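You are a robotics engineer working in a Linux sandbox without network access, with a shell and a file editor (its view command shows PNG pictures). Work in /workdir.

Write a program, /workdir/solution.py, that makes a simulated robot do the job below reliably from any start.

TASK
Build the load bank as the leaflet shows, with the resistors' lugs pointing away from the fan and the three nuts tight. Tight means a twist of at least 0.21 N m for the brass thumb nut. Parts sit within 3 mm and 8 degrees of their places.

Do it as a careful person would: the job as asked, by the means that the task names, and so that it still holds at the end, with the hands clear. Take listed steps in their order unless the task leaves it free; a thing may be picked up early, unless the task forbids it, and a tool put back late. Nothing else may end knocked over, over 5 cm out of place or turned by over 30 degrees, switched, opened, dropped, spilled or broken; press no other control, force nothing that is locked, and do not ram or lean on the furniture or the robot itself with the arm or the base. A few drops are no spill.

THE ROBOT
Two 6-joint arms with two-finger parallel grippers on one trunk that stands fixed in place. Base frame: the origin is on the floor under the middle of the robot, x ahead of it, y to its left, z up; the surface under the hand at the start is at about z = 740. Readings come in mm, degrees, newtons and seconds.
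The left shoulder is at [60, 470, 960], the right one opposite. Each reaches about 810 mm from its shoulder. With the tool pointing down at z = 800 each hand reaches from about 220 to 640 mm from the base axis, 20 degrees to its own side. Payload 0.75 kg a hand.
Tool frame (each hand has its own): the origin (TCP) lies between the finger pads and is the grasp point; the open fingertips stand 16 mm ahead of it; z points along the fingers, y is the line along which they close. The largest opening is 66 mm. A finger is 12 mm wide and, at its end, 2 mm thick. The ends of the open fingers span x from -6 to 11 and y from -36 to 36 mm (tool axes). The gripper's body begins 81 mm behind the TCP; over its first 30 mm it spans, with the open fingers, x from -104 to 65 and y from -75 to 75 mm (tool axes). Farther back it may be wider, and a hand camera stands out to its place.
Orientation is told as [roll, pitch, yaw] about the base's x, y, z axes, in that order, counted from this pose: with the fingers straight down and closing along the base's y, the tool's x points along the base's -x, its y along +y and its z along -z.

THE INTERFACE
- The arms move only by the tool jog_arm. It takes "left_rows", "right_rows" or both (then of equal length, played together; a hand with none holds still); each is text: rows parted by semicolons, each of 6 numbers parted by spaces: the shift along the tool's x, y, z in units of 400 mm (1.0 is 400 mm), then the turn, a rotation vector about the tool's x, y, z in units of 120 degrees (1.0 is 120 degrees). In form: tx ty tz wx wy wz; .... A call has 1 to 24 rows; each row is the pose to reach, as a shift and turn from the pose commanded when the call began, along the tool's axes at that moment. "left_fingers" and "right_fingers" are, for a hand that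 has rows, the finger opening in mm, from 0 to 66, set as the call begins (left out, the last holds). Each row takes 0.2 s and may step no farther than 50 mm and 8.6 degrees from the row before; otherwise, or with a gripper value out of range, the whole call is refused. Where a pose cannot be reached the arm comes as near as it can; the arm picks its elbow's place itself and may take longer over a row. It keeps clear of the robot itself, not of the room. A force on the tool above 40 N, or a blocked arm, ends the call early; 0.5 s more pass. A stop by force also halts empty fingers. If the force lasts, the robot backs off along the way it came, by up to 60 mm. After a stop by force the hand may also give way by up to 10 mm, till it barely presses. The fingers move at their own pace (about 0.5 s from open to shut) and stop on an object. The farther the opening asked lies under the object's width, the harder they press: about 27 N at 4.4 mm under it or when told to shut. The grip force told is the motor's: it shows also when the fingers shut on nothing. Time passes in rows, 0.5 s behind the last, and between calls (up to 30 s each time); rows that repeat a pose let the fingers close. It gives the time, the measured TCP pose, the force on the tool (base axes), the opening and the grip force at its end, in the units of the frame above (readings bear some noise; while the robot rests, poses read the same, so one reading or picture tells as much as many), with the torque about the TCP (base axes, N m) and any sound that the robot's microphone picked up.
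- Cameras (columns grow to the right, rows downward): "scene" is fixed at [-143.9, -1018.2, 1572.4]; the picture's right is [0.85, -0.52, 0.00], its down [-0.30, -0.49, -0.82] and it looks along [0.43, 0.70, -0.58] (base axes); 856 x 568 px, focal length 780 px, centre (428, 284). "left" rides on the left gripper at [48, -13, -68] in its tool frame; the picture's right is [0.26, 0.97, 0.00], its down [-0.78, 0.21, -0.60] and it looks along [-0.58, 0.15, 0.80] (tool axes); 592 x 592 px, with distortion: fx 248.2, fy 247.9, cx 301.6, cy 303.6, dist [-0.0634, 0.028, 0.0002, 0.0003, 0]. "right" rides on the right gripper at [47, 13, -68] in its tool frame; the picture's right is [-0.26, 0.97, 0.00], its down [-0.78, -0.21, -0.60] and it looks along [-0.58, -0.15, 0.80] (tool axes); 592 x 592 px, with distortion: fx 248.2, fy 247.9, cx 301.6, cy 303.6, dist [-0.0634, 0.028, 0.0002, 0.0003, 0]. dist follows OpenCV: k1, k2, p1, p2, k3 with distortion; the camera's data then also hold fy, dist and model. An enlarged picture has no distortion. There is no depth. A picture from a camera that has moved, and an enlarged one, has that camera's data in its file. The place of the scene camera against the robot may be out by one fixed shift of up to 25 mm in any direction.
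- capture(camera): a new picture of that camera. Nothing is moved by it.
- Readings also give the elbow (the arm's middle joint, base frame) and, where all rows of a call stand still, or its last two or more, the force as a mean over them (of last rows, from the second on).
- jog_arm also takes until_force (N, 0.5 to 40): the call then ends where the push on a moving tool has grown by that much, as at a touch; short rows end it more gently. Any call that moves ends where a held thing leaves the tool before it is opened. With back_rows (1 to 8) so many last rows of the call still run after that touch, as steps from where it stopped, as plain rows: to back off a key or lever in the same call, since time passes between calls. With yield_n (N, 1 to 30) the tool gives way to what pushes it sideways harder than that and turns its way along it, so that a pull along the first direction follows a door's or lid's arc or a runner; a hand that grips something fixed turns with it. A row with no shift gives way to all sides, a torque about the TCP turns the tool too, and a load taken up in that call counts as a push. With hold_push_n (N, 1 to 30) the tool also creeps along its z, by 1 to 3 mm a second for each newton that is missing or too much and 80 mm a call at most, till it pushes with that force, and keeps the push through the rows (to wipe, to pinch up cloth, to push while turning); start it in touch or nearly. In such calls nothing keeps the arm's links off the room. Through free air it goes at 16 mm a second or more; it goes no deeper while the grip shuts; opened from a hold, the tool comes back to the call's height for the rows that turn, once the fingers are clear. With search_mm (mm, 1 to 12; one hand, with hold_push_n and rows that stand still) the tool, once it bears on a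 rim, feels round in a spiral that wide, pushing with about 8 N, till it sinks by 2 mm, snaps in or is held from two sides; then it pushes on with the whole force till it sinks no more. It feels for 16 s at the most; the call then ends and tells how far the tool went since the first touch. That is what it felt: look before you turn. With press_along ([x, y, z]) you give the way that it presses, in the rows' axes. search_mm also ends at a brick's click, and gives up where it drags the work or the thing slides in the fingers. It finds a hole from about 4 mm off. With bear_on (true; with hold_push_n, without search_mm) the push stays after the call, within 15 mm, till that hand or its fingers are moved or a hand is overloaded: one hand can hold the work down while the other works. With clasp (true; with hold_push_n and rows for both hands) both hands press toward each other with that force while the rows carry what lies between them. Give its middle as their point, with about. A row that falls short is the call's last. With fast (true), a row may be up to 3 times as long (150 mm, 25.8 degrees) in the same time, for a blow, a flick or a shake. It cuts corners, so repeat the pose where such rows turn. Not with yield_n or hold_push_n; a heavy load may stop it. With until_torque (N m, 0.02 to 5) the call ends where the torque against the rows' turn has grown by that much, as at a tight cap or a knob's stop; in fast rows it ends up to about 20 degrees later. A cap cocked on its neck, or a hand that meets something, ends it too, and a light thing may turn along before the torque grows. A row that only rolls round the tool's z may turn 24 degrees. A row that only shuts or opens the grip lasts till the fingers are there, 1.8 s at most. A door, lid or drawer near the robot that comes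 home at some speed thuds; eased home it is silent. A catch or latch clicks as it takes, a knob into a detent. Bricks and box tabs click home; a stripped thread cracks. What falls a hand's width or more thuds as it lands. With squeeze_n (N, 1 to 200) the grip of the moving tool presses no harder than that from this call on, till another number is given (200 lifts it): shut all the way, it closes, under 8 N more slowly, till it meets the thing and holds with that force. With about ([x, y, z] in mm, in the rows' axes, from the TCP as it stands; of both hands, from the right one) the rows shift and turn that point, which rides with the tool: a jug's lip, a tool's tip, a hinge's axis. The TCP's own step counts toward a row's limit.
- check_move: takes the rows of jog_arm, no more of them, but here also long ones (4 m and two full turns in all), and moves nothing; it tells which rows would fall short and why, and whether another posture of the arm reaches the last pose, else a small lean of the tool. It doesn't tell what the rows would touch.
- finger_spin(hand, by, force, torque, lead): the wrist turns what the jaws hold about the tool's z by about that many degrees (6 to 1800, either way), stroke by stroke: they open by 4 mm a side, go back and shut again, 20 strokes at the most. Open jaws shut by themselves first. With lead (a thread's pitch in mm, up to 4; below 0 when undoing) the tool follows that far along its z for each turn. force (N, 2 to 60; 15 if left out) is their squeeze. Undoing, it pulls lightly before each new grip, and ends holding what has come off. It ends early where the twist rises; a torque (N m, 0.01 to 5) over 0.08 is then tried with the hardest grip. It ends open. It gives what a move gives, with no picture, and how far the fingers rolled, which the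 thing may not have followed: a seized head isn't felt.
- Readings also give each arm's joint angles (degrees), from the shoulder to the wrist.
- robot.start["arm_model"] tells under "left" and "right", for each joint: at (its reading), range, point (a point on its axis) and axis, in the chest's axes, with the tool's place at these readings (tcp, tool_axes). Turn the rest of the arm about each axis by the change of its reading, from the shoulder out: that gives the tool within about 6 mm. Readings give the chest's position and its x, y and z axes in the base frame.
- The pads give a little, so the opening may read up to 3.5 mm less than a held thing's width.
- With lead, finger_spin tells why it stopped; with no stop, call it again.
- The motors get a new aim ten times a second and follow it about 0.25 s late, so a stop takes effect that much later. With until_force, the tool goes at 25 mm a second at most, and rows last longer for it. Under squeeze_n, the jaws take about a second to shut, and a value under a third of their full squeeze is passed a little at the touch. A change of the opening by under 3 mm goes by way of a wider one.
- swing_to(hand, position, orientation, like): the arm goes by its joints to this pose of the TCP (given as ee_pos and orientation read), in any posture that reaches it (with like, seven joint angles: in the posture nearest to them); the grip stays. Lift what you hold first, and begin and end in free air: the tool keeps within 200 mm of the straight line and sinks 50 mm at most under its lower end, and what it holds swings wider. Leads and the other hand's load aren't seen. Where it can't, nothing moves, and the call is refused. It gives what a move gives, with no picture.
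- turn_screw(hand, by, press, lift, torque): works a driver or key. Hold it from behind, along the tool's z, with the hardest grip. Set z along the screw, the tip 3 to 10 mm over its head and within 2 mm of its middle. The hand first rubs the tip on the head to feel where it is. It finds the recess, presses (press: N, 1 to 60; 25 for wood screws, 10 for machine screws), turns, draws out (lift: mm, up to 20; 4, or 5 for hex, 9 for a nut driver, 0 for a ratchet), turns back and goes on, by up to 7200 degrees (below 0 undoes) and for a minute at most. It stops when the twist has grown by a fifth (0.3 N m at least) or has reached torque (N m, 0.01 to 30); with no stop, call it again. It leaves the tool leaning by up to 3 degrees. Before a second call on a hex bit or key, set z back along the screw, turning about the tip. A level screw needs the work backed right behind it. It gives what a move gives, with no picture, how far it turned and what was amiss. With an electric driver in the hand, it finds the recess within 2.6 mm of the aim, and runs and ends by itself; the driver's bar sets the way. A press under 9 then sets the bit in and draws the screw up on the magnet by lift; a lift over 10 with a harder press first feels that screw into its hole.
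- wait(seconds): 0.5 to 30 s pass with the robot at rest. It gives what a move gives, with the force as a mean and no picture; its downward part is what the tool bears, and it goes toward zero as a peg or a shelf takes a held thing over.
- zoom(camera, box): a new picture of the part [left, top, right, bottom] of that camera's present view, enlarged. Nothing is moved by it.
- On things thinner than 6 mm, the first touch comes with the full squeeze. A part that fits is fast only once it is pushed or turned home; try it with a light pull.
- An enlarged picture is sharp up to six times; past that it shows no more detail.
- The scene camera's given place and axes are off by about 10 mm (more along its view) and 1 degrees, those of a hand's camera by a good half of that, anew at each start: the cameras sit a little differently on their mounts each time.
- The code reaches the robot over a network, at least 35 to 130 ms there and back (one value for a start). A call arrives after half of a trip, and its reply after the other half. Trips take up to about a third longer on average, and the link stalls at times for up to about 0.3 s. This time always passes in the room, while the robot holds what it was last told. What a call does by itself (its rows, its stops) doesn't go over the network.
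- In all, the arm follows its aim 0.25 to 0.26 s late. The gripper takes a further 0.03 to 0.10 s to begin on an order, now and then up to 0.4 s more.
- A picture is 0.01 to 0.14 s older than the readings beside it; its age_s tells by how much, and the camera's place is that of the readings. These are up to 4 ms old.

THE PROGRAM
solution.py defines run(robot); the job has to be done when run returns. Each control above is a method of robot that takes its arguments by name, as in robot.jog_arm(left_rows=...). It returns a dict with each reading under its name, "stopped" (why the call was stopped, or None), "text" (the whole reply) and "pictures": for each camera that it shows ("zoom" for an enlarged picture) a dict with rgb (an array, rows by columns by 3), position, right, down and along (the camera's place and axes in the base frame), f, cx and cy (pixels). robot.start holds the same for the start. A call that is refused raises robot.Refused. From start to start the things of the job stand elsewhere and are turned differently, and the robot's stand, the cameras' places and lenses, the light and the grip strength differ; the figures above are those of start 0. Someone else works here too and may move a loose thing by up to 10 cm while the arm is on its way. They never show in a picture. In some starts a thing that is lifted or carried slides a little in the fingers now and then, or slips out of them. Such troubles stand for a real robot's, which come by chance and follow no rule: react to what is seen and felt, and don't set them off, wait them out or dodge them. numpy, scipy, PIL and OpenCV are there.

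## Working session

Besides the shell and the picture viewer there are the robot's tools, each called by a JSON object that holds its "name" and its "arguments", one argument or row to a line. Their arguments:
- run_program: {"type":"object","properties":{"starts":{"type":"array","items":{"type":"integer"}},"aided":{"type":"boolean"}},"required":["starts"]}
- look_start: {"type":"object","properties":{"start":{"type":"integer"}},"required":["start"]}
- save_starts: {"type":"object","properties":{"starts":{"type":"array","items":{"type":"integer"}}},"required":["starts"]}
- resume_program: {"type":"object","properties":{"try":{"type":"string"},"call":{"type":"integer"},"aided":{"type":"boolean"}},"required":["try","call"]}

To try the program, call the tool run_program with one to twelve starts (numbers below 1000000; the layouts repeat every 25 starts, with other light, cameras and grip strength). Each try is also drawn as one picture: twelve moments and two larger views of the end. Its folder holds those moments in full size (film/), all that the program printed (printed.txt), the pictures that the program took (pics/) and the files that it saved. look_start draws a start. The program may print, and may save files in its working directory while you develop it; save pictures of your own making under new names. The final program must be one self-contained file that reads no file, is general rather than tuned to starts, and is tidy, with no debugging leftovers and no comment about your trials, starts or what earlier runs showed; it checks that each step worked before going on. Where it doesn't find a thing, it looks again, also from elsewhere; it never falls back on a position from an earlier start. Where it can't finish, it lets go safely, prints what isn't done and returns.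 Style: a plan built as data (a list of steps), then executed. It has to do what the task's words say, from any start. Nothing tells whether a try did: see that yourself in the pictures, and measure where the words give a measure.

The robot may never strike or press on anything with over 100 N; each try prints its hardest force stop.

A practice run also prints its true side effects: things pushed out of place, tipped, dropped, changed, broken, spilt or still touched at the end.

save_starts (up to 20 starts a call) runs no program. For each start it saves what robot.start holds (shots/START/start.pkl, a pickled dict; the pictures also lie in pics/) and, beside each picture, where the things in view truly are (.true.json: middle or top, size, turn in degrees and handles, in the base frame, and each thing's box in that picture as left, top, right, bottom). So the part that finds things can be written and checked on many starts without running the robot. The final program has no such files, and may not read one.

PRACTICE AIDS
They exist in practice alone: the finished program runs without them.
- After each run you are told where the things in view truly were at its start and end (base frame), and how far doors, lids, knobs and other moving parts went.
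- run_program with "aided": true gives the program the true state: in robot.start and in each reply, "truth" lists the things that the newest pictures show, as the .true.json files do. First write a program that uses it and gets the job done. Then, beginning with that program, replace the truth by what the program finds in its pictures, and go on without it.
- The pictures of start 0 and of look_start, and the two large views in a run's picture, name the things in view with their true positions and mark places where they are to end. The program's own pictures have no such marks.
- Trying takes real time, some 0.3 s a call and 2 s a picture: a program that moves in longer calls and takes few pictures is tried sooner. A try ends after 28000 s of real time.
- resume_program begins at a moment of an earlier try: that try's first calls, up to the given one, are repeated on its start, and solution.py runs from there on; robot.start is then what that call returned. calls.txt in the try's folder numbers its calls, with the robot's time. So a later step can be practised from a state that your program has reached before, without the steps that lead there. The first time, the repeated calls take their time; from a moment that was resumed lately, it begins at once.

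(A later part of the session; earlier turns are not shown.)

{"name": "run_program", "arguments": {
  "starts": [76,77,53,79,55,106,82,84,87,65,67,69]
}}

```text
start 76: the program ran to its end; ended at 1425 s after 993 calls; force stops 0; side effects: none; picture: runs/031_start76/film.png
truly, at the start (base frame, mm): ceramic bush middle [302.0, -48.0, 748.0], turned -77.0 degrees; ceramic bush middle [395.0, -270.0, 758.0], turned 180.0 degrees; green resistor middle [467.0, 264.0, 793.0], turned -54.0 degrees; ceramic bush middle [402.0, 65.0, 756.0], turned 110.0 degrees; ceramic bush middle [395.0, -330.0, 758.0], turned 180.0 degrees; brown resistor middle [563.0, -403.0, 793.0], turned 140.0 degrees; ceramic bush middle [387.0, 298.0, 756.0], turned 150.0 degrees; ceramic bush middle [395.0, -390.0, 758.0], turned 180.0 degrees; black resistor middle [495.0, 71.0, 793.0], turned -50.0 degrees; red tie bar middle [595.0, 160.0, 763.0], turned -90.0 degrees; cooling fan middle [619.0, -67.0, 778.0], turned -93.0 degrees; brass thumb nut middle [377.0, -173.0, 755.0], turned -168.0 degrees; brass thumb nut middle [300.0, -266.0, 747.0], turned -29.0 degrees; brass thumb nut middle [472.0, -261.0, 755.0], turned -101.0 degrees; load bank kit board middle [495.0, -90.0, 750.0], turned -90.0 degrees; load bank base middle [520.0, -90.0, 818.0], turned -90.0 degrees
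truly, at the end (base frame, mm): ceramic bush middle [490.0, -89.0, 859.0], turned 2.0 degrees; green resistor middle [481.0, -25.0, 813.0], turned -88.0 degrees; ceramic bush middle [488.0, -24.0, 859.0], turned -28.0 degrees; brown resistor middle [484.0, -88.0, 813.0], turned -87.0 degrees; black resistor middle [488.0, -154.0, 813.0], turned -87.0 degrees; red tie bar middle [490.0, -90.0, 871.0], turned -88.0 degrees; brass thumb nut middle [488.0, -24.0, 881.0], turned -78.0 degrees; brass thumb nut middle [490.0, -89.0, 881.0], turned 82.0 degrees
The load bank is built and its nuts are tight.

start 77: the program ran to its end; ended at 1844 s after 1211 calls; force stops 0; side effects: none; picture: runs/031_start77/film.png
truly, at the start (base frame, mm): ceramic bush middle [304.0, -83.0, 748.0], turned -160.0 degrees; ceramic bush middle [395.0, -170.0, 758.0], turned 180.0 degrees; green resistor middle [655.0, 73.0, 793.0], turned -18.0 degrees; ceramic bush middle [327.0, 330.0, 756.0], turned -129.0 degrees; ceramic bush middle [395.0, -230.0, 758.0], turned 180.0 degrees; brown resistor middle [444.0, -268.0, 793.0], turned 8.0 degrees; ceramic bush middle [656.0, 292.0, 756.0], turned 36.0 degrees; ceramic bush middle [395.0, -290.0, 758.0], turned 180.0 degrees; black resistor middle [336.0, 263.0, 793.0], turned 83.0 degrees; red tie bar middle [595.0, 260.0, 763.0], turned -90.0 degrees; cooling fan middle [549.0, -254.0, 778.0], turned -90.0 degrees; brass thumb nut middle [402.0, 26.0, 755.0], turned -174.0 degrees; brass thumb nut middle [502.0, -139.0, 755.0], turned -12.0 degrees; brass thumb nut middle [313.0, 31.0, 752.0], turned 78.0 degrees; load bank kit board middle [495.0, 10.0, 750.0], turned -90.0 degrees; load bank base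 middle [520.0, 10.0, 818.0], turned -90.0 degrees
truly, at the end (base frame, mm): ceramic bush middle [492.0, -56.0, 766.0], turned 63.0 degrees; ceramic bush middle [496.0, 74.0, 859.0], turned -77.0 degrees; green resistor middle [489.0, 74.0, 813.0], turned -91.0 degrees; ceramic bush middle [493.0, 10.0, 766.0], turned 14.0 degrees; ceramic bush middle [494.0, 10.0, 859.0], turned -61.0 degrees; brown resistor middle [487.0, 10.0, 813.0], turned -91.0 degrees; ceramic bush middle [495.0, 74.0, 766.0], turned 19.0 degrees; ceramic bush middle [492.0, -55.0, 859.0], turned -61.0 degrees; black resistor middle [486.0, -56.0, 813.0], turned -91.0 degrees; red tie bar middle [495.0, 10.0, 871.0], turned -91.0 degrees; cooling fan middle [560.0, 7.0, 788.0], turned -91.0 degrees; brass thumb nut middle [495.0, 74.0, 881.0], turned 65.0 degrees; brass thumb nut middle [492.0, -56.0, 881.0], turned -144.0 degrees; brass thumb nut middle [494.0, 9.0, 881.0], turned 97.0 degrees
The load bank is built and its nuts are tight.

start 53: the program ran to its end; ended at 1514 s after 1011 calls; force stops 0; side effects: none; picture: runs/031_start53/film.png
truly, at the start (base frame, mm): ceramic bush middle [596.0, -52.0, 756.0], turned -128.0 degrees; ceramic bush middle [345.0, -220.0, 758.0], turned 180.0 degrees; green resistor middle [403.0, 127.0, 793.0], turned -33.0 degrees; ceramic bush middle [423.0, 322.0, 756.0], turned 122.0 degrees; ceramic bush middle [345.0, -280.0, 758.0], turned 180.0 degrees; brown resistor middle [313.0, -431.0, 793.0], turned 6.0 degrees; ceramic bush middle [497.0, 150.0, 756.0], turned 179.0 degrees; ceramic bush middle [345.0, -340.0, 758.0], turned 180.0 degrees; black resistor middle [605.0, 77.0, 793.0], turned 145.0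 degrees; red tie bar middle [545.0, 210.0, 763.0], turned -90.0 degrees; cooling fan middle [599.0, -217.0, 778.0], turned -63.0 degrees; brass thumb nut middle [293.0, 46.0, 755.0], turned -26.0 degrees; brass thumb nut middle [608.0, 143.0, 755.0], turned -62.0 degrees; brass thumb nut middle [287.0, -306.0, 755.0], turned -177.0 degrees; load bank base middle [470.0, -40.0, 818.0], turned -90.0 degrees; load bank kit board middle [445.0, -40.0, 750.0], turned -90.0 degrees
truly, at the end (base frame, mm): ceramic bush middle [446.0, -105.0, 766.0], turned -67.0 degrees; ceramic bush middle [445.0, 24.0, 859.0], turned -60.0 degrees; green resistor middle [439.0, 23.0, 813.0], turned -90.0 degrees; ceramic bush middle [445.0, 24.0, 766.0], turned -132.0 degrees; ceramic bush middle [445.0, -40.0, 859.0], turned -59.0 degrees; brown resistor middle [438.0, -40.0, 813.0], turned -90.0 degrees; ceramic bush middle [445.0, -40.0, 766.0], turned 75.0 degrees; black resistor middle [439.0, -105.0, 813.0], turned -90.0 degrees; red tie bar middle [445.0, -40.0, 871.0], turned -90.0 degrees; cooling fan middle [510.0, -40.0, 788.0], turned 90.0 degrees; brass thumb nut middle [445.0, 24.0, 881.0], turned 91.0 degrees; brass thumb nut middle [445.0, -41.0, 881.0], turned -53.0 degrees
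The load bank is built and its nuts are tight.

start 79: the program ran to its end; ended at 1494 s after 1051 calls; force stops 0; side effects: none; picture: runs/031_start79/film.png
truly, at the start (base frame, mm): ceramic bush middle [541.0, 121.0, 756.0], turned -152.0 degrees; ceramic bush middle [395.0, -370.0, 758.0], turned 180.0 degrees; green resistor middle [526.0, 42.0, 793.0], turned 167.0 degrees; ceramic bush middle [353.0, -75.0, 756.0], turned -168.0 degrees; ceramic bush middle [395.0, -430.0, 758.0], turned 180.0 degrees; brown resistor middle [322.0, -411.0, 793.0], turned -148.0 degrees; ceramic bush middle [439.0, 10.0, 756.0], turned -3.0 degrees; ceramic bush middle [395.0, -490.0, 758.0], turned 180.0 degrees; black resistor middle [350.0, 164.0, 793.0], turned 13.0 degrees; red tie bar middle [595.0, 60.0, 763.0], turned -90.0 degrees; cooling fan middle [641.0, -454.0, 778.0], turned 112.0 degrees; brass thumb nut middle [310.0, -249.0, 751.0], turned 52.0 degrees; brass thumb nut middle [351.0, -172.0, 755.0], turned 152.0 degrees; brass thumb nut middle [525.0, -487.0, 755.0], turned 64.0 degrees; load bank kit board middle [495.0, -190.0, 750.0], turned -90.0 degrees; load bank base middle [520.0, -190.0, 818.0], turned -90.0 degrees
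truly, at the end (base frame, mm): ceramic bush middle [494.0, -256.0, 766.0], turned -105.0 degrees; ceramic bush middle [494.0, -191.0, 859.0], turned -180.0 degrees; green resistor middle [488.0, -126.0, 813.0], turned -90.0 degrees; ceramic bush middle [494.0, -190.0, 766.0], turned -168.0 degrees; ceramic bush middle [494.0, -126.0, 859.0], turned 150.0 degrees; brown resistor middle [488.0, -190.0, 813.0], turned -89.0 degrees; ceramic bush middle [494.0, -126.0, 766.0], turned -78.0 degrees; ceramic bush middle [494.0, -256.0, 859.0], turned -180.0 degrees; black resistor middle [488.0, -256.0, 813.0], turned -92.0 degrees; red tie bar middle [494.0, -190.0, 871.0], turned 91.0 degrees; cooling fan middle [560.0, -190.0, 788.0], turned -90.0 degrees; brass thumb nut middle [494.0, -255.0, 881.0], turned -57.0 degrees; brass thumb nut middle [494.0, -190.0, 881.0], turned 137.0 degrees
fan in its pocket: the fan slipped out of the fingers; looking again
black resistor on the right rod: the resistor slipped out of the fingers; looking again
black resistor on the right rod: the resistor slipped out of the fingers; looking again
tie bar over the rods: the tie bar slipped out of the fingers; looking again
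The load bank is built and its nuts are tight.

start 55: the program ran to its end; ended at 1222 s after 883 calls; force stops 0; side effects: none; picture: runs/031_start55/film.png
truly, at the start (base frame, mm): ceramic bush middle [494.0, 26.0, 756.0], turned 157.0 degrees; ceramic bush middle [345.0, -320.0, 758.0], turned 180.0 degrees; green resistor middle [407.0, 241.0, 793.0], turned 157.0 degrees; ceramic bush middle [319.0, 138.0, 756.0], turned 65.0 degrees; ceramic bush middle [345.0, -380.0, 758.0], turned 180.0 degrees; brown resistor middle [308.0, -260.0, 793.0], turned -115.0 degrees; ceramic bush middle [350.0, 197.0, 756.0], turned -105.0 degrees; ceramic bush middle [345.0, -440.0, 758.0], turned 180.0 degrees; black resistor middle [606.0, 46.0, 793.0], turned 94.0 degrees; red tie bar middle [545.0, 110.0, 763.0], turned -90.0 degrees; cooling fan middle [501.0, -293.0, 778.0], turned -138.0 degrees; brass thumb nut middle [277.0, 54.0, 755.0], turned -167.0 degrees; brass thumb nut middle [601.0, -230.0, 755.0], turned -125.0 degrees; brass thumb nut middle [499.0, -435.0, 755.0], turned -9.0 degrees; load bank kit board middle [445.0, -140.0, 750.0], turned -90.0 degrees; load bank base middle [470.0, -140.0, 818.0], turned -90.0 degrees
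truly, at the end (base frame, mm): ceramic bush middle [443.0, -141.0, 766.0], turned 127.0 degrees; ceramic bush middle [444.0, -76.0, 859.0], turned -30.0 degrees; green resistor middle [437.0, -76.0, 813.0], turned -91.0 degrees; ceramic bush middle [443.0, -75.0, 766.0], turned -40.0 degrees; ceramic bush middle [444.0, -141.0, 859.0], turned -179.0 degrees; brown resistor middle [437.0, -141.0, 813.0], turned -90.0 degrees; ceramic bush middle [444.0, -206.0, 766.0], turned -15.0 degrees; ceramic bush middle [445.0, -206.0, 859.0], turned -180.0 degrees; black resistor middle [438.0, -206.0, 813.0], turned -91.0 degrees; red tie bar middle [445.0, -141.0, 871.0], turned -90.0 degrees; cooling fan middle [510.0, -140.0, 788.0], turned -90.0 degrees; brass thumb nut middle [444.0, -141.0, 881.0], turned 118.0 degrees; brass thumb nut middle [444.0, -206.0, 881.0], turned -156.0 degrees; brass thumb nut middle [444.0, -76.0, 881.0], turned 4.0 degrees
The load bank is built and its nuts are tight.

start 106: the program ran to its end; ended at 829 s after 563 calls; force stops 0; side effects: none; picture: runs/031_start106/film.png
truly, at the start (base frame, mm): ceramic bush middle [643.0, 100.0, 756.0], turned -2.0 degrees; ceramic bush middle [395.0, -320.0, 758.0], turned -180.0 degrees; green resistor middle [630.0, -119.0, 793.0], turned 109.0 degrees; ceramic bush middle [301.0, 166.0, 748.0], turned 158.0 degrees; ceramic bush middle [395.0, -380.0, 758.0], turned -180.0 degrees; brown resistor middle [480.0, -506.0, 793.0], turned -172.0 degrees; ceramic bush middle [392.0, -31.0, 756.0], turned -128.0 degrees; ceramic bush middle [395.0, -440.0, 758.0], turned -180.0 degrees; black resistor middle [428.0, 91.0, 793.0], turned 82.0 degrees; red tie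 bar middle [595.0, 110.0, 763.0], turned -90.0 degrees; cooling fan middle [587.0, -470.0, 778.0], turned 177.0 degrees; brass thumb nut middle [657.0, -188.0, 755.0], turned 129.0 degrees; brass thumb nut middle [300.0, -287.0, 754.0], turned 85.0 degrees; brass thumb nut middle [390.0, -118.0, 755.0], turned -70.0 degrees; load bank kit board middle [495.0, -140.0, 750.0], turned -90.0 degrees; load bank base middle [520.0, -140.0, 818.0], turned -90.0 degrees
truly, at the end (base frame, mm): ceramic bush middle [495.0, -205.0, 766.0], turned 148.0 degrees; ceramic bush middle [496.0, -75.0, 859.0], turned -30.0 degrees; green resistor middle [489.0, -74.0, 813.0], turned -90.0 degrees; ceramic bush middle [495.0, -140.0, 766.0], turned 114.0 degrees; ceramic bush middle [496.0, -140.0, 859.0], turned -75.0 degrees; brown resistor middle [489.0, -140.0, 813.0], turned -90.0 degrees; ceramic bush middle [495.0, -75.0, 766.0], turned -121.0 degrees; ceramic bush middle [495.0, -204.0, 859.0], turned 180.0 degrees; black resistor middle [488.0, -205.0, 813.0], turned -90.0 degrees; red tie bar middle [576.0, 24.0, 762.0], turned -92.0 degrees; cooling fan middle [561.0, -140.0, 788.0], turned -90.0 degrees; brass thumb nut middle [657.0, -188.0, 755.0], turned 128.0 degrees; brass thumb nut middle [300.0, -287.0, 754.0], turned 85.0 degrees; brass thumb nut middle [390.0, -118.0, 755.0], turned -70.0 degrees
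green resistor on the left rod: the resistor slipped out of the fingers; looking again
tie bar over the rods: the tie bar slipped out of the fingers; looking again
Giving up: no tie bar can be found and brought to its place
Not done: tie bar over the rods; nut tight on the left rod; nut tight on the middle rod; nut tight on the right rod

start 82: the program ran to its end; ended at 1507 s after 1025 calls; force stops 0; side effects: none; picture: runs/031_start82/film.png
truly, at the start (base frame, mm): ceramic bush middle [332.0, -97.0, 756.0], turned 36.0 degrees; ceramic bush middle [395.0, -270.0, 758.0], turned 180.0 degrees; green resistor middle [643.0, -25.0, 793.0], turned -28.0 degrees; ceramic bush middle [309.0, 185.0, 753.0], turned 132.0 degrees; ceramic bush middle [395.0, -330.0, 758.0], turned 180.0 degrees; brown resistor middle [405.0, -15.0, 793.0], turned 142.0 degrees; ceramic bush middle [527.0, 94.0, 756.0], turned 58.0 degrees; ceramic bush middle [395.0, -390.0, 758.0], turned 180.0 degrees; black resistor middle [448.0, 49.0, 793.0], turned -86.0 degrees; red tie bar middle [595.0, 160.0, 763.0], turned -90.0 degrees; cooling fan middle [478.0, -400.0, 778.0], turned 134.0 degrees; brass thumb nut middle [609.0, -246.0, 755.0], turned 93.0 degrees; brass thumb nut middle [399.0, -123.0, 755.0], turned 29.0 degrees; brass thumb nut middle [322.0, -380.0, 755.0], turned -79.0 degrees; load bank kit board middle [495.0, -90.0, 750.0], turned -90.0 degrees; load bank base middle [520.0, -90.0, 818.0], turned -90.0 degrees
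truly, at the end (base frame, mm): ceramic bush middle [494.0, -25.0, 859.0], turned 90.0 degrees; green resistor middle [488.0, -25.0, 813.0], turned -89.0 degrees; ceramic bush middle [495.0, -155.0, 859.0], turned -135.0 degrees; brown resistor middle [489.0, -90.0, 813.0], turned -90.0 degrees; ceramic bush middle [495.0, -155.0, 766.0], turned -165.0 degrees; ceramic bush middle [494.0, -90.0, 859.0], turned -30.0 degrees; black resistor middle [489.0, -155.0, 813.0], turned -90.0 degrees; red tie bar middle [494.0, -91.0, 871.0], turned -90.0 degrees; cooling fan middle [559.0, -89.0, 788.0], turned 90.0 degrees; brass thumb nut middle [493.0, -25.0, 881.0], turned 69.0 degrees; brass thumb nut middle [494.0, -90.0, 881.0], turned -8.0 degrees; brass thumb nut middle [494.0, -155.0, 881.0], turned -15.0 degrees
The load bank is built and its nuts are tight.

start 84: the program ran to its end; ended at 1760 s after 1128 calls; force stops 0; side effects: none; picture: runs/031_start84/film.png
truly, at the start (base frame, mm): ceramic bush middle [390.0, -23.0, 756.0], turned 63.0 degrees; ceramic bush middle [395.0, -320.0, 758.0], turned 180.0 degrees; green resistor middle [665.0, 110.0, 793.0], turned 2.0 degrees; ceramic bush middle [305.0, -226.0, 752.0], turned 22.0 degrees; ceramic bush middle [395.0, -380.0, 758.0], turned 180.0 degrees; brown resistor middle [389.0, -521.0, 793.0], turned 151.0 degrees; ceramic bush middle [452.0, 232.0, 756.0], turned 96.0 degrees; ceramic bush middle [395.0, -440.0, 758.0], turned 180.0 degrees; black resistor middle [389.0, 120.0, 793.0], turned 28.0 degrees; red tie bar middle [595.0, 110.0, 763.0], turned -90.0 degrees; cooling fan middle [635.0, -232.0, 778.0], turned 107.0 degrees; brass thumb nut middle [339.0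, 212.0, 755.0], turned -76.0 degrees; brass thumb nut middle [314.0, -11.0, 752.0], turned 100.0 degrees; brass thumb nut middle [499.0, -466.0, 755.0], turned -34.0 degrees; load bank kit board middle [495.0, -140.0, 750.0], turned -90.0 degrees; load bank base middle [520.0, -140.0, 818.0], turned -90.0 degrees
truly, at the end (base frame, mm): ceramic bush middle [494.0, -140.0, 766.0], turned 48.0 degrees; ceramic bush middle [495.0, -204.0, 766.0], turned 27.0 degrees; green resistor middle [487.0, -74.0, 813.0], turned -90.0 degrees; ceramic bush middle [493.0, -74.0, 766.0], turned -164.0 degrees; ceramic bush middle [494.0, -75.0, 859.0], turned -30.0 degrees; brown resistor middle [488.0, -140.0, 813.0], turned -89.0 degrees; ceramic bush middle [495.0, -204.0, 859.0], turned -74.0 degrees; ceramic bush middle [494.0, -140.0, 859.0], turned 105.0 degrees; black resistor middle [488.0, -204.0, 813.0], turned -90.0 degrees; red tie bar middle [494.0, -140.0, 871.0], turned -90.0 degrees; cooling fan middle [559.0, -139.0, 788.0], turned 90.0 degrees; brass thumb nut middle [494.0, -205.0, 881.0], turned -58.0 degrees; brass thumb nut middle [494.0, -140.0, 881.0], turned -66.0 degrees
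The load bank is built and its nuts are tight.

start 87: the program ran to its end; ended at 1580 s after 1111 calls; force stops 0; side effects: none; picture: runs/031_start87/film.png
truly, at the start (base frame, mm): ceramic bush middle [383.0, 179.0, 756.0], turned 179.0 degrees; ceramic bush middle [345.0, -270.0, 758.0], turned 180.0 degrees; green resistor middle [439.0, 61.0, 793.0], turned 98.0 degrees; ceramic bush middle [326.0, 262.0, 756.0], turned 111.0 degrees; ceramic bush middle [345.0, -330.0, 758.0], turned 180.0 degrees; brown resistor middle [298.0, -22.0, 793.0], turned 20.0 degrees; ceramic bush middle [278.0, -88.0, 756.0], turned -121.0 degrees; ceramic bush middle [345.0, -390.0, 758.0], turned 180.0 degrees; black resistor middle [296.0, 148.0, 793.0], turned -173.0 degrees; red tie bar middle [545.0, 160.0, 763.0], turned -90.0 degrees; cooling fan middle [606.0, -160.0, 778.0], turned -102.0 degrees; brass thumb nut middle [387.0, 267.0, 755.0], turned -143.0 degrees; brass thumb nut middle [391.0, 127.0, 755.0], turned -75.0 degrees; brass thumb nut middle [274.0, 82.0, 755.0], turned 142.0 degrees; load bank base middle [470.0, -90.0, 818.0], turned -90.0 degrees; load bank kit board middle [445.0, -90.0, 750.0], turned -90.0 degrees
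truly, at the end (base frame, mm): ceramic bush middle [446.0, -91.0, 766.0], turned -45.0 degrees; ceramic bush middle [446.0, -26.0, 859.0], turned -60.0 degrees; green resistor middle [440.0, -26.0, 813.0], turned -90.0 degrees; ceramic bush middle [445.0, -156.0, 766.0], turned 157.0 degrees; ceramic bush middle [445.0, -91.0, 859.0], turned -164.0 degrees; brown resistor middle [439.0, -91.0, 813.0], turned -90.0 degrees; ceramic bush middle [446.0, -26.0, 766.0], turned 104.0 degrees; ceramic bush middle [445.0, -156.0, 859.0], turned -135.0 degrees; black resistor middle [438.0, -155.0, 813.0], turned -89.0 degrees; red tie bar middle [446.0, -91.0, 871.0], turned -90.0 degrees; cooling fan middle [512.0, -91.0, 788.0], turned -90.0 degrees; brass thumb nut middle [445.0, -156.0, 881.0], turned -100.0 degrees; brass thumb nut middle [445.0, -26.0, 881.0], turned 5.0 degrees; brass thumb nut middle [445.0, -91.0, 881.0], turned -27.0 degrees
The load bank is built and its nuts are tight.

start 65: the program ran to its end; ended at 1725 s after 1183 calls; force stops 0; side effects: none; picture: runs/031_start65/film.png
truly, at the start (base frame, mm): ceramic bush middle [346.0, -55.0, 756.0], turned -170.0 degrees; ceramic bush middle [395.0, -220.0, 758.0], turned 180.0 degrees; green resistor middle [379.0, -127.0, 793.0], turned -115.0 degrees; ceramic bush middle [657.0, 250.0, 756.0], turned 2.0 degrees; ceramic bush middle [395.0, -280.0, 758.0], turned 180.0 degrees; brown resistor middle [526.0, -361.0, 793.0], turned -117.0 degrees; ceramic bush middle [313.0, 309.0, 754.0], turned 61.0 degrees; ceramic bush middle [395.0, -340.0, 758.0], turned 180.0 degrees; black resistor middle [326.0, 216.0, 793.0], turned -107.0 degrees; red tie bar middle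 [595.0, 210.0, 763.0], turned -90.0 degrees; cooling fan middle [323.0, -320.0, 778.0], turned 124.0 degrees; brass thumb nut middle [504.0, 218.0, 755.0], turned -159.0 degrees; brass thumb nut middle [417.0, 107.0, 755.0], turned -55.0 degrees; brass thumb nut middle [468.0, -383.0, 755.0], turned -99.0 degrees; load bank kit board middle [495.0, -40.0, 750.0], turned -90.0 degrees; load bank base middle [520.0, -40.0, 818.0], turned -90.0 degrees
truly, at the end (base frame, mm): ceramic bush middle [497.0, 25.0, 859.0], turned -61.0 degrees; green resistor middle [491.0, 24.0, 813.0], turned -91.0 degrees; ceramic bush middle [497.0, 25.0, 766.0], turned -29.0 degrees; ceramic bush middle [496.0, -40.0, 859.0], turned -60.0 degrees; brown resistor middle [490.0, -40.0, 813.0], turned -90.0 degrees; black resistor middle [489.0, -104.0, 813.0], turned -89.0 degrees; red tie bar middle [496.0, -41.0, 871.0], turned -90.0 degrees; cooling fan middle [562.0, -40.0, 788.0], turned 90.0 degrees; brass thumb nut middle [496.0, -105.0, 881.0], turned 146.0 degrees; brass thumb nut middle [496.0, 25.0, 881.0], turned -78.0 degrees; brass thumb nut middle [496.0, -40.0, 881.0], turned 5.0 degrees
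The load bank is built and its nuts are tight.

start 67: the program ran to its end; ended at 1190 s after 887 calls; force stops 0; side effects: none; picture: runs/031_start67/film.png
truly, at the start (base frame, mm): ceramic bush middle [383.0, 141.0, 756.0], turned 80.0 degrees; ceramic bush middle [345.0, -420.0, 758.0], turned 180.0 degrees; green resistor middle [476.0, 51.0, 793.0], turned 176.0 degrees; ceramic bush middle [260.0, -196.0, 753.0], turned 154.0 degrees; ceramic bush middle [345.0, -480.0, 758.0], turned 180.0 degrees; brown resistor middle [380.0, -593.0, 793.0], turned -119.0 degrees; ceramic bush middle [317.0, 124.0, 756.0], turned -58.0 degrees; ceramic bush middle [345.0, -540.0, 758.0], turned 180.0 degrees; black resistor middle [273.0, 30.0, 793.0], turned -131.0 degrees; red tie bar middle [545.0, 10.0, 763.0], turned -90.0 degrees; cooling fan middle [604.0, -337.0, 778.0], turned 105.0 degrees; brass thumb nut middle [292.0, -494.0, 755.0], turned -5.0 degrees; brass thumb nut middle [579.0, -121.0, 755.0], turned -149.0 degrees; brass thumb nut middle [564.0, -525.0, 755.0], turned 25.0 degrees; load bank base middle [470.0, -240.0, 818.0], turned -90.0 degrees; load bank kit board middle [445.0, -240.0, 750.0], turned -90.0 degrees
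truly, at the end (base frame, mm): ceramic bush middle [443.0, -306.0, 766.0], turned 164.0 degrees; green resistor middle [435.0, -177.0, 813.0], turned -87.0 degrees; ceramic bush middle [442.0, -176.0, 766.0], turned -94.0 degrees; brown resistor middle [437.0, -241.0, 813.0], turned -89.0 degrees; ceramic bush middle [443.0, -241.0, 766.0], turned -103.0 degrees; ceramic bush middle [443.0, -241.0, 859.0], turned 180.0 degrees; black resistor middle [437.0, -306.0, 813.0], turned -90.0 degrees; red tie bar middle [442.0, -240.0, 871.0], turned 90.0 degrees; cooling fan middle [509.0, -241.0, 788.0], turned 90.0 degrees; brass thumb nut middle [443.0, -241.0, 881.0], turned 70.0 degrees; brass thumb nut middle [443.0, -306.0, 882.0], turned -52.0 degrees; brass thumb nut middle [443.0, -176.0, 881.0], turned 90.0 degrees; load bank kit board middle [444.0, -240.0, 750.0], turned -90.0 degrees; load bank base middle [468.0, -241.0, 818.0], turned -90.0 degrees
The load bank is built and its nuts are tight.

start 69: the program ran to its end; ended at 1953 s after 1284 calls; force stops 0; side effects: none; picture: runs/031_start69/film.png
truly, at the start (base frame, mm): ceramic bush middle [651.0, 112.0, 756.0], turned 27.0 degrees; ceramic bush middle [395.0, -170.0, 758.0], turned 180.0 degrees; green resistor middle [448.0, 253.0, 793.0], turned 80.0 degrees; ceramic bush middle [342.0, 167.0, 756.0], turned -68.0 degrees; ceramic bush middle [395.0, -230.0, 758.0], turned 180.0 degrees; brown resistor middle [334.0, -240.0, 793.0], turned -100.0 degrees; ceramic bush middle [496.0, 368.0, 756.0], turned 61.0 degrees; ceramic bush middle [395.0, -290.0, 758.0], turned 180.0 degrees; black resistor middle [328.0, 62.0, 793.0], turned -73.0 degrees; red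 tie bar middle [595.0, 260.0, 763.0], turned -90.0 degrees; cooling fan middle [466.0, -364.0, 778.0], turned 159.0 degrees; brass thumb nut middle [447.0, -217.0, 755.0], turned 177.0 degrees; brass thumb nut middle [306.0, -130.0, 747.0], turned 106.0 degrees; brass thumb nut middle [575.0, -232.0, 755.0], turned 123.0 degrees; load bank kit board middle [495.0, 10.0, 750.0], turned -90.0 degrees; load bank base middle [520.0, 10.0, 818.0], turned -90.0 degrees
truly, at the end (base frame, mm): ceramic bush middle [497.0, -55.0, 766.0], turned 27.0 degrees; green resistor middle [490.0, 74.0, 813.0], turned -91.0 degrees; ceramic bush middle [497.0, 10.0, 766.0], turned 84.0 degrees; brown resistor middle [491.0, 10.0, 813.0], turned -90.0 degrees; ceramic bush middle [497.0, 75.0, 766.0], turned -104.0 degrees; ceramic bush middle [497.0, 75.0, 859.0], turned -45.0 degrees; black resistor middle [491.0, -55.0, 813.0], turned -91.0 degrees; red tie bar middle [497.0, 10.0, 871.0], turned -90.0 degrees; cooling fan middle [562.0, 11.0, 788.0], turned -90.0 degrees; brass thumb nut middle [496.0, 10.0, 881.0], turned -23.0 degrees; brass thumb nut middle [496.0, 75.0, 881.0], turned 6.0 degrees
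black resistor on the right rod: the resistor slipped out of the fingers; looking again
black resistor on the right rod: stopped in row 1 (right hand): the held thing left the tool; the comma; looking again
The load bank is built and its nuts are tight.
```

```bash
cd /workdir && ls runs/031_start106 runs/031_start106/film && tail -5 runs/031_start76/calls.txt && ls runs/031_start76/pics | tail -8 && sed -n 2228,2418p solution.py
```

```text
runs/031_start106:
calls.txt
film
film.png
pics
printed.txt
solution.py

runs/031_start106/film:
00_0s.png
01_44s.png
02_69s.png
03_112s.png
04_141s.png
05_204s.png
06_258s.png
07_373s.png
08_464s.png
09_638s.png
10_746s.png
11_829s.png
989 1415.7 s swing_to
990 1416.9 s jog_arm
991 1418.4 s jog_arm
992 1421.7 s jog_arm
993 1424.7 s jog_arm
933_zoom.json
933_zoom.png
943_zoom.json
943_zoom.png
951_zoom.json
951_zoom.png
973_zoom.json
973_zoom.png

# ======================================================================================
# Turning the nuts.
# ======================================================================================

TIGHT, AMPLE = 0.21, 0.30  # N m: what the job asks for, and where the hand stops turning


class NutTurner:
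    """Runs a nut down its rod and pulls it tight, stroke by stroke. A stroke takes the hand
    from the angle -span to +span, clockwise. The twist is read at the wrist's last joint."""

    OPENING = 39.0

    def __init__(self, cell, arm, thing, lean, span):
        self.cell, self.arm, self.thing, self.lean, self.span = cell, arm, thing, lean, span
        self.away = heading(thing.middle - arm.shoulder)
        self.free = []  # twists that were read while the nut ran freely
        self.gaps = []  # how far it stood over the tie bar at each stroke

    @property
    def gap(self):
        return place(self.thing.pose)[2] - self.thing.step.floor

    @property
    def rim(self):
        return place(self.thing.pose) + (HUB + NUT_HEIGHT) / 2 * Z

    def measure(self, reach=7):
        """Finds the nut against the hand."""
        fit = self.cell.sight(self.arm, self.thing, reach)
        if fit.quality < 0.4:
            fit = self.cell.sight(self.arm, self.thing, 18)
        if fit.quality < 0.4:
            raise Stopped("the nut cannot be made out")
        self.thing.pose = shift(apply(fit.pose, (0, 0, NUT_HEIGHT)) - NUT_HEIGHT * Z)

    def approach(self):
        """Brings the open fingers down round the nut."""
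        arm = self.arm
        self.thing.pose = up(np.clip(self.gap, 0, 8), self.thing.step.seat)
        self.cell.travel(arm, arm.joints(up(34, self.tool(-self.span))), self.OPENING + 5)
        arm.register(arm.picture(), BASE)
        self.measure()
        above = up(15, self.tool(-self.span))
        arm.line(above)
        arm.settle(above, (2, 2, 3, 1.5, 1.5, 5), tries=4)
        arm.line(up(2, self.tool(-self.span)), 5)

    def grip(self, angle):
        """Centres the hand on the nut and shuts it."""
        arm = self.arm
        for _ in range(3):
            self.measure()
            before = arm.pose
            left = arm.settle(self.tool(angle), self.SLACK, self.PIVOT, tries=8)
            if left < 1.5 and norm(place(arm.pose) - place(before)) < 6:
                break
        if left > 2.5:
            raise Stopped("the hand cannot be centred on the nut")
        if arm.way[:5].any():
            arm.trim()
        arm.fingers(0)
        if not 24 < arm.width < 31:
            raise Stopped("the fingers did not shut on the nut")

    def stroke(self, press):
        """Turns the nut by one stroke, and goes back open. Gives the greatest twist it bore."""
        arm, angle, twists = self.arm, -self.span, [0.0]
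        self.grip(angle)
        width = arm.width
        while angle < self.span and arm.width > width - 2.6 and not self.enough(twists):
            goal = min(angle + self.pace(twists), self.span)
            self.wind(angle, goal, press)
            angle, press = goal, 0
            twists.append((arm.twist - np.median(self.free + [self.FRICTION] * 2)) / np.cos(np.radians(self.lean)))
            if self.runs_free(twists[-1]):
                self.free.append(arm.twist)
        arm.fingers(self.OPENING)
        if place(arm.pose)[2] < place(self.tool(angle))[2] - 2.5:
            arm.settle(self.tool(angle), (2, 2, 2, 3, 3, 9), tries=3)
        self.wind(angle, -self.span)
        return max(twists)

    def back_off(self):
        """Undoes a nut that snags before it is down."""
        self.wind(-self.span, self.span)
        self.grip(self.span)
        self.wind(self.span, -self.span)
        self.arm.fingers(self.OPENING)

    def descent(self, angle):
        """How far the nut has come down in the last strokes, which add up to over an angle."""
        n = int(angle / 2 / self.span) + 1
        if len(self.gaps) < n + 2:
            return np.inf
        return np.mean(self.gaps[-n - 2:-n]) - np.mean(self.gaps[-2:])

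    def screw(self):
        """Tells whether the nut ends seated and tight."""
        self.approach()
        pulls, snags = [], 0
        for _ in range(int(2160 / self.span) + 8):
            if snags > 2 or self.is_tight(pulls):
                break
            twist = self.stroke(press=3 * (self.gap > 2 and self.descent(600) < 0.7))
            self.gaps.append(self.gap)
            if self.gap > 2.8 and twist > self.SNAG:
                self.back_off()
                snags += 1
            elif self.gap < 2.8 and twist > self.FIRM:
                pulls.append(twist)
        self.arm.fingers(self.OPENING + 5)
        self.arm.line(up(24, self.arm.pose))
        return self.is_tight(pulls)


class Roller(NutTurner):
    """For a nut that the hand can stand over: only the wrist's last joint turns."""

    SLACK, PIVOT = (0.8, 0.8, 1.8, 1.5, 1.5, 6), GRIP[2] * Z
    FRICTION, FIRM, SNAG = 0.08, 0.18, 0.25

    def tool(self, angle):
        return (shift(self.rim) @ turn(Z, self.away) @ turn(Y, -self.lean) @ DOWN
                @ turn(Z, angle) @ shift(0, 0, 3.5 - GRIP[2]))

    def wind(self, start, end, press=0):
        if press:
            self.arm.plunge(press)
        self.arm.roll(end - start)

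    def pace(self, twists):
        return 7 if max(twists[-3:]) > 0.09 or len(twists) < 3 and self.gap < 1.7 else 22 if self.gap < 2.3 else 81

    def runs_free(self, twist):
        return twist < 0.07

    def enough(self, twists):
        """Whether the twist is ample, or the fingers have ridden over the knurl."""
        rides = max(twists) > TIGHT - 0.04 and twists[-1] < max(twists) - 0.11
        return rides or np.mean(twists[-2:]) > AMPLE or twists[-1] > AMPLE + 0.05

    def is_tight(self, pulls):
        return max(pulls, default=0) > (AMPLE - 0.03 if len(pulls) < 3 else TIGHT + 0.02)


class Swinger(NutTurner):
    """For a far nut: the hand leans back, and the whole arm swings it round the rod. The twist
    is read less well so; the nut is turned on until it has come down no farther for a whole
    turn, with the fingers riding over its knurl, which takes more than the twist asked for."""

    SLACK, PIVOT = (1.3, 1.3, 1.8, 1.5, 1.5, 3), GRIP
    FRICTION, FIRM, SNAG = 0.0, 0.08, 0.38

    def tool(self, angle):
        return shift(self.rim) @ turn(Z, self.away - angle) @ turn(Y, -self.lean) @ DOWN @ shift(2 * Z - GRIP)

    def wind(self, start, end, press=0):
        n = int(abs(end - start) / 7) + 1
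        angles = start + (end - start) * (eased(n) if n > 3 else np.arange(1, n + 1) / n)
        self.arm.follow(self.arm.joints(up(-press, self.tool(angles))))

    def pace(self, twists):
        return 2 * self.span if self.gap > 0.9 and self.descent(360) > 0.6 else self.span / 3

    def runs_free(self, twist):
        return self.gap > 1.5

    def enough(self, twists):
        return max(twists) > 2 * AMPLE

    def is_tight(self, pulls):
        return len(pulls) >= 2 and self.gap < 2.2 and self.descent(400) < 0.45


def nut_turner(cell, thing):
    """The better way, arm and posture in which to turn a nut."""
    options = []
    for arm in cell.arms:
        turners = [(np.square(lean / 11), Roller(cell, arm, thing, lean, 161.0)) for lean in range(6)]
        turners += [(0.15 + 30 / span + np.square((lean - 36) / 15), Swinger(cell, arm, thing, lean, span))
                    for lean in (33, 38, 43) for span in (40.0, 45.0, 50.0, 55.0, 60.0)]
        for cost, turner in turners:
            ends = (0.0,) if isinstance(turner, Roller) else (-turner.span, 0.0, turner.span)
            cost += strain(arm.joints(turner.tool(np.array(ends)))).max() + 0.2 * (arm is not cell.active)
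            options.append((cost, turner))
    return min(options, key=lambda option: option[0])[1]


# ======================================================================================
```

View /workdir/runs/031_start106/film.png

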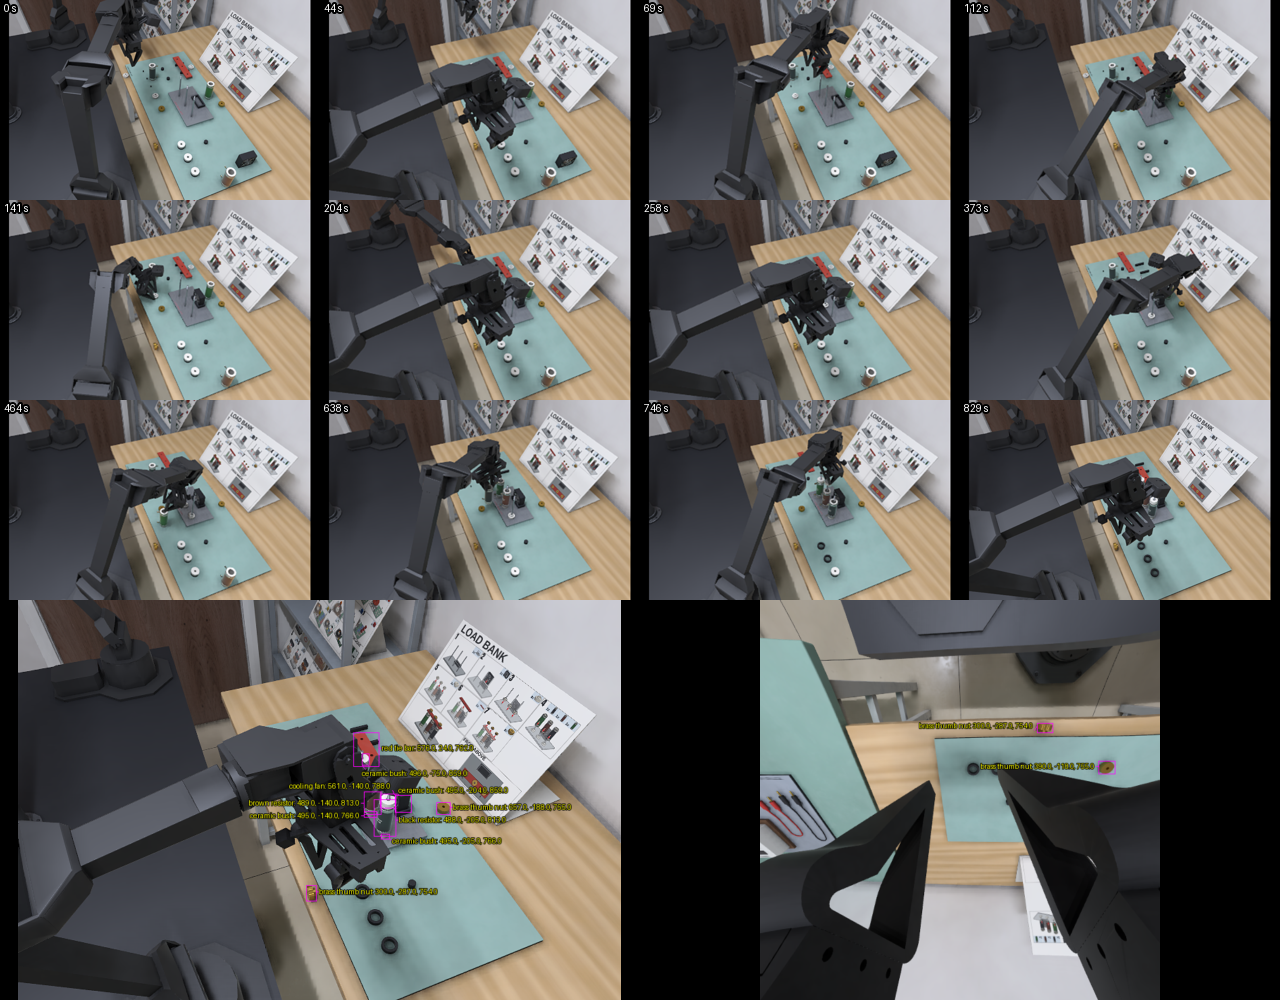

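```bash
cd /workdir && ls runs/031_start106/pics | grep png | tail -14; tail -42 runs/031_start106/calls.txt | tr '\n' ';'; python3 - <<'E'
from PIL import Image, ImageDraw
import glob,os
fs=sorted(glob.glob('runs/031_start106/pics/*.png'),key=lambda f:int(os.path.basename(f).split('_')[0]))[-12:]
W=Image.new('RGB',(1600,1200))
for i,f in enumerate(fs):
    im=Image.open(f).convert('RGB'); im.thumbnail((400,400)); ImageDraw.Draw(im).text((3,3),os.path.basename(f),fill='yellow'); W.paste(im,(i%4*400,i//4*400))
W.save('pics/m106.png')
# ends of the others: last zoom and last wide hand picture
S=[76,77,53,79,55,82,84,87,65,67,69]
W=Image.new('RGB',(1600,1200))
for i,s in enumerate(S):
    fs=sorted(glob.glob(f'runs/031_start{s}/pics/*.png'),key=lambda f:int(os.path.basename(f).split('_')[0]))
    wide=[f for f in fs if 'zoom' not in f][-1]
    im=Image.open(wide).convert('RGB'); im.thumbnail((400,400)); ImageDraw.Draw(im).text((3,3),f'{s} '+os.path.basename(wide),fill='yellow'); W.paste(im,(i%4*400,i//4*400))
W.save('pics/mends.png')
E
```

```text
573_zoom.png
575_right.png
576_zoom.png
584_zoom.png
587_zoom.png
590_zoom.png
593_right.png
594_zoom.png
597_left.png
599_left.png
600_zoom.png
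606_zoom.png
611_left.png
612_zoom.png
522 771.6 s jog_arm;523 773.6 s jog_arm;524 773.7 s zoom;525 778.4 s jog_arm;526 778.5 s capture;527 778.6 s zoom;528 780.1 s jog_arm;529 781.0 s swing_to;530 781.8 s swing_to;531 782.6 s swing_to;532 783.5 s swing_to;533 784.3 s swing_to;534 785.1 s swing_to;535 785.2 s zoom;536 786.3 s swing_to;537 786.4 s zoom;538 788.2 s jog_arm;539 790.2 s jog_arm;540 790.3 s zoom;541 791.7 s jog_arm;542 794.0 s jog_arm;543 794.1 s capture;544 794.3 s zoom;545 798.1 s jog_arm;546 801.6 s jog_arm;547 801.7 s capture;548 805.0 s jog_arm;549 805.1 s capture;550 805.4 s zoom;551 807.1 s jog_arm;552 809.0 s jog_arm;553 809.8 s swing_to;554 811.2 s jog_arm;555 813.3 s jog_arm;556 813.4 s zoom;557 817.4 s jog_arm;558 818.3 s swing_to;559 820.0 s jog_arm;560 823.2 s jog_arm;561 823.3 s capture;562 823.6 s zoom;563 829.0 s jog_arm;
```

View /workdir/pics/m106.png

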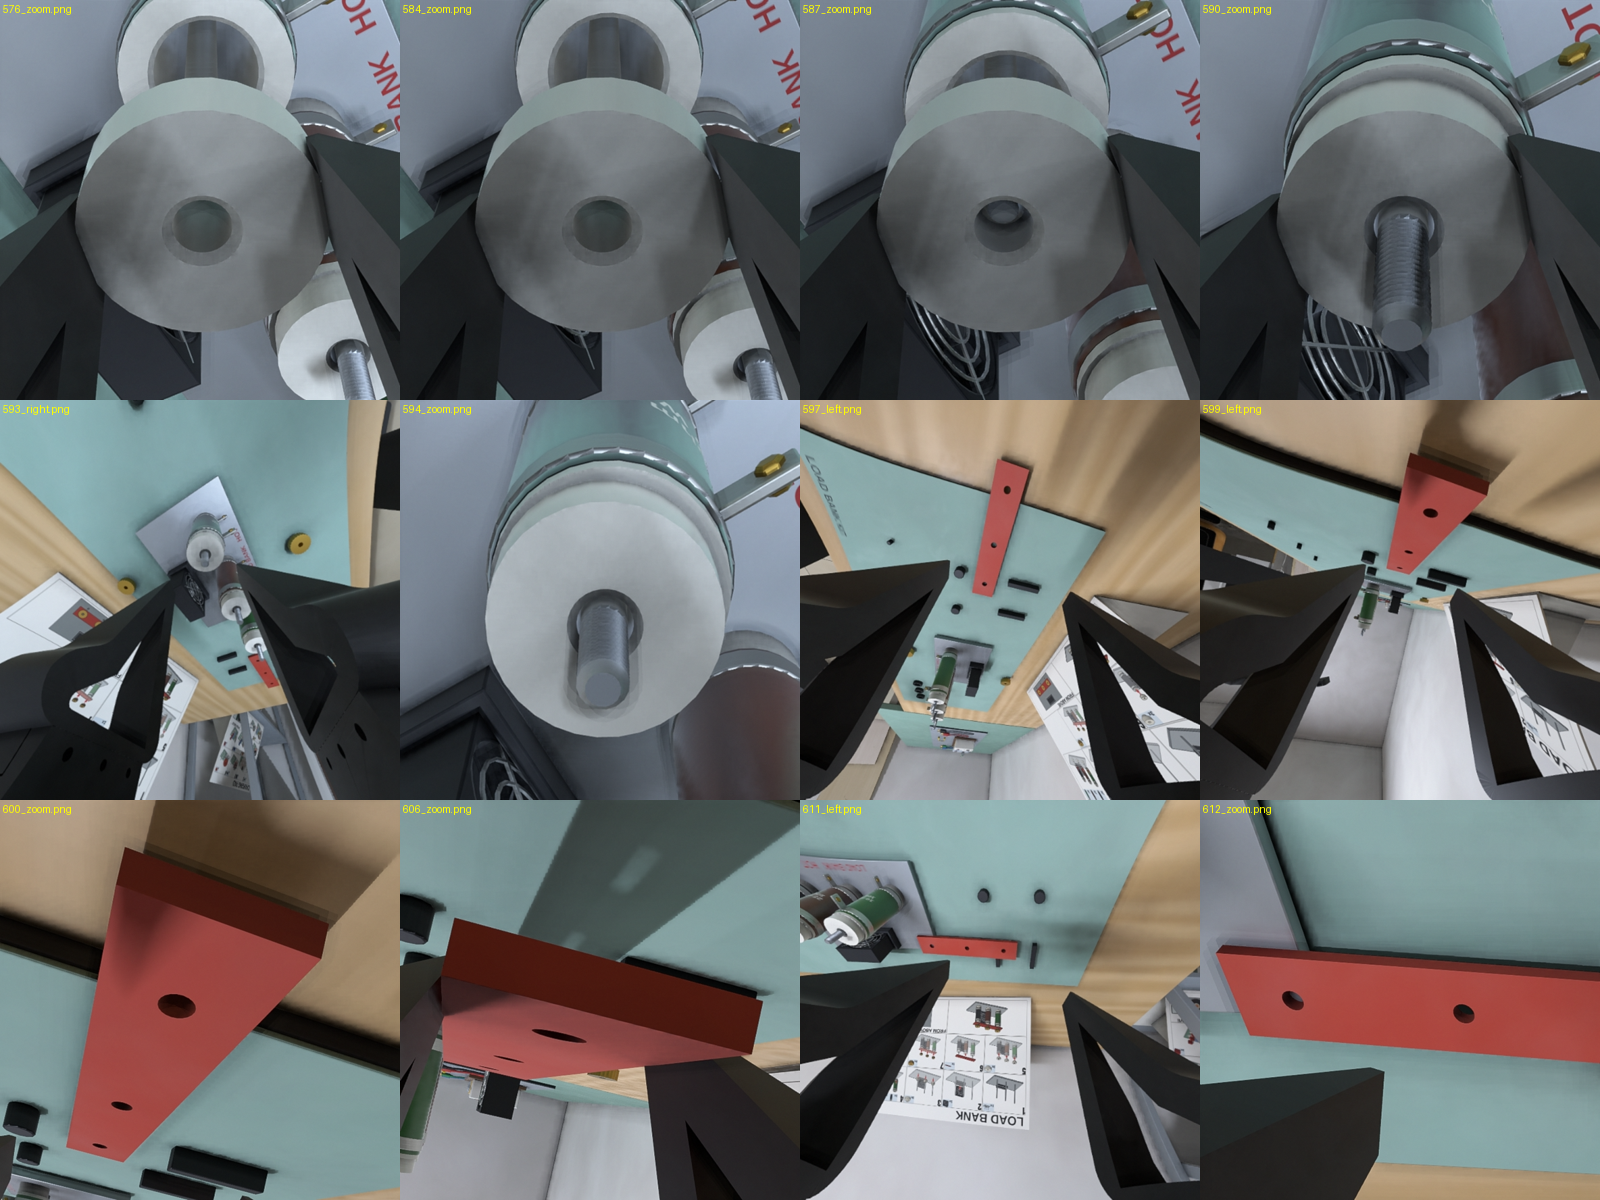

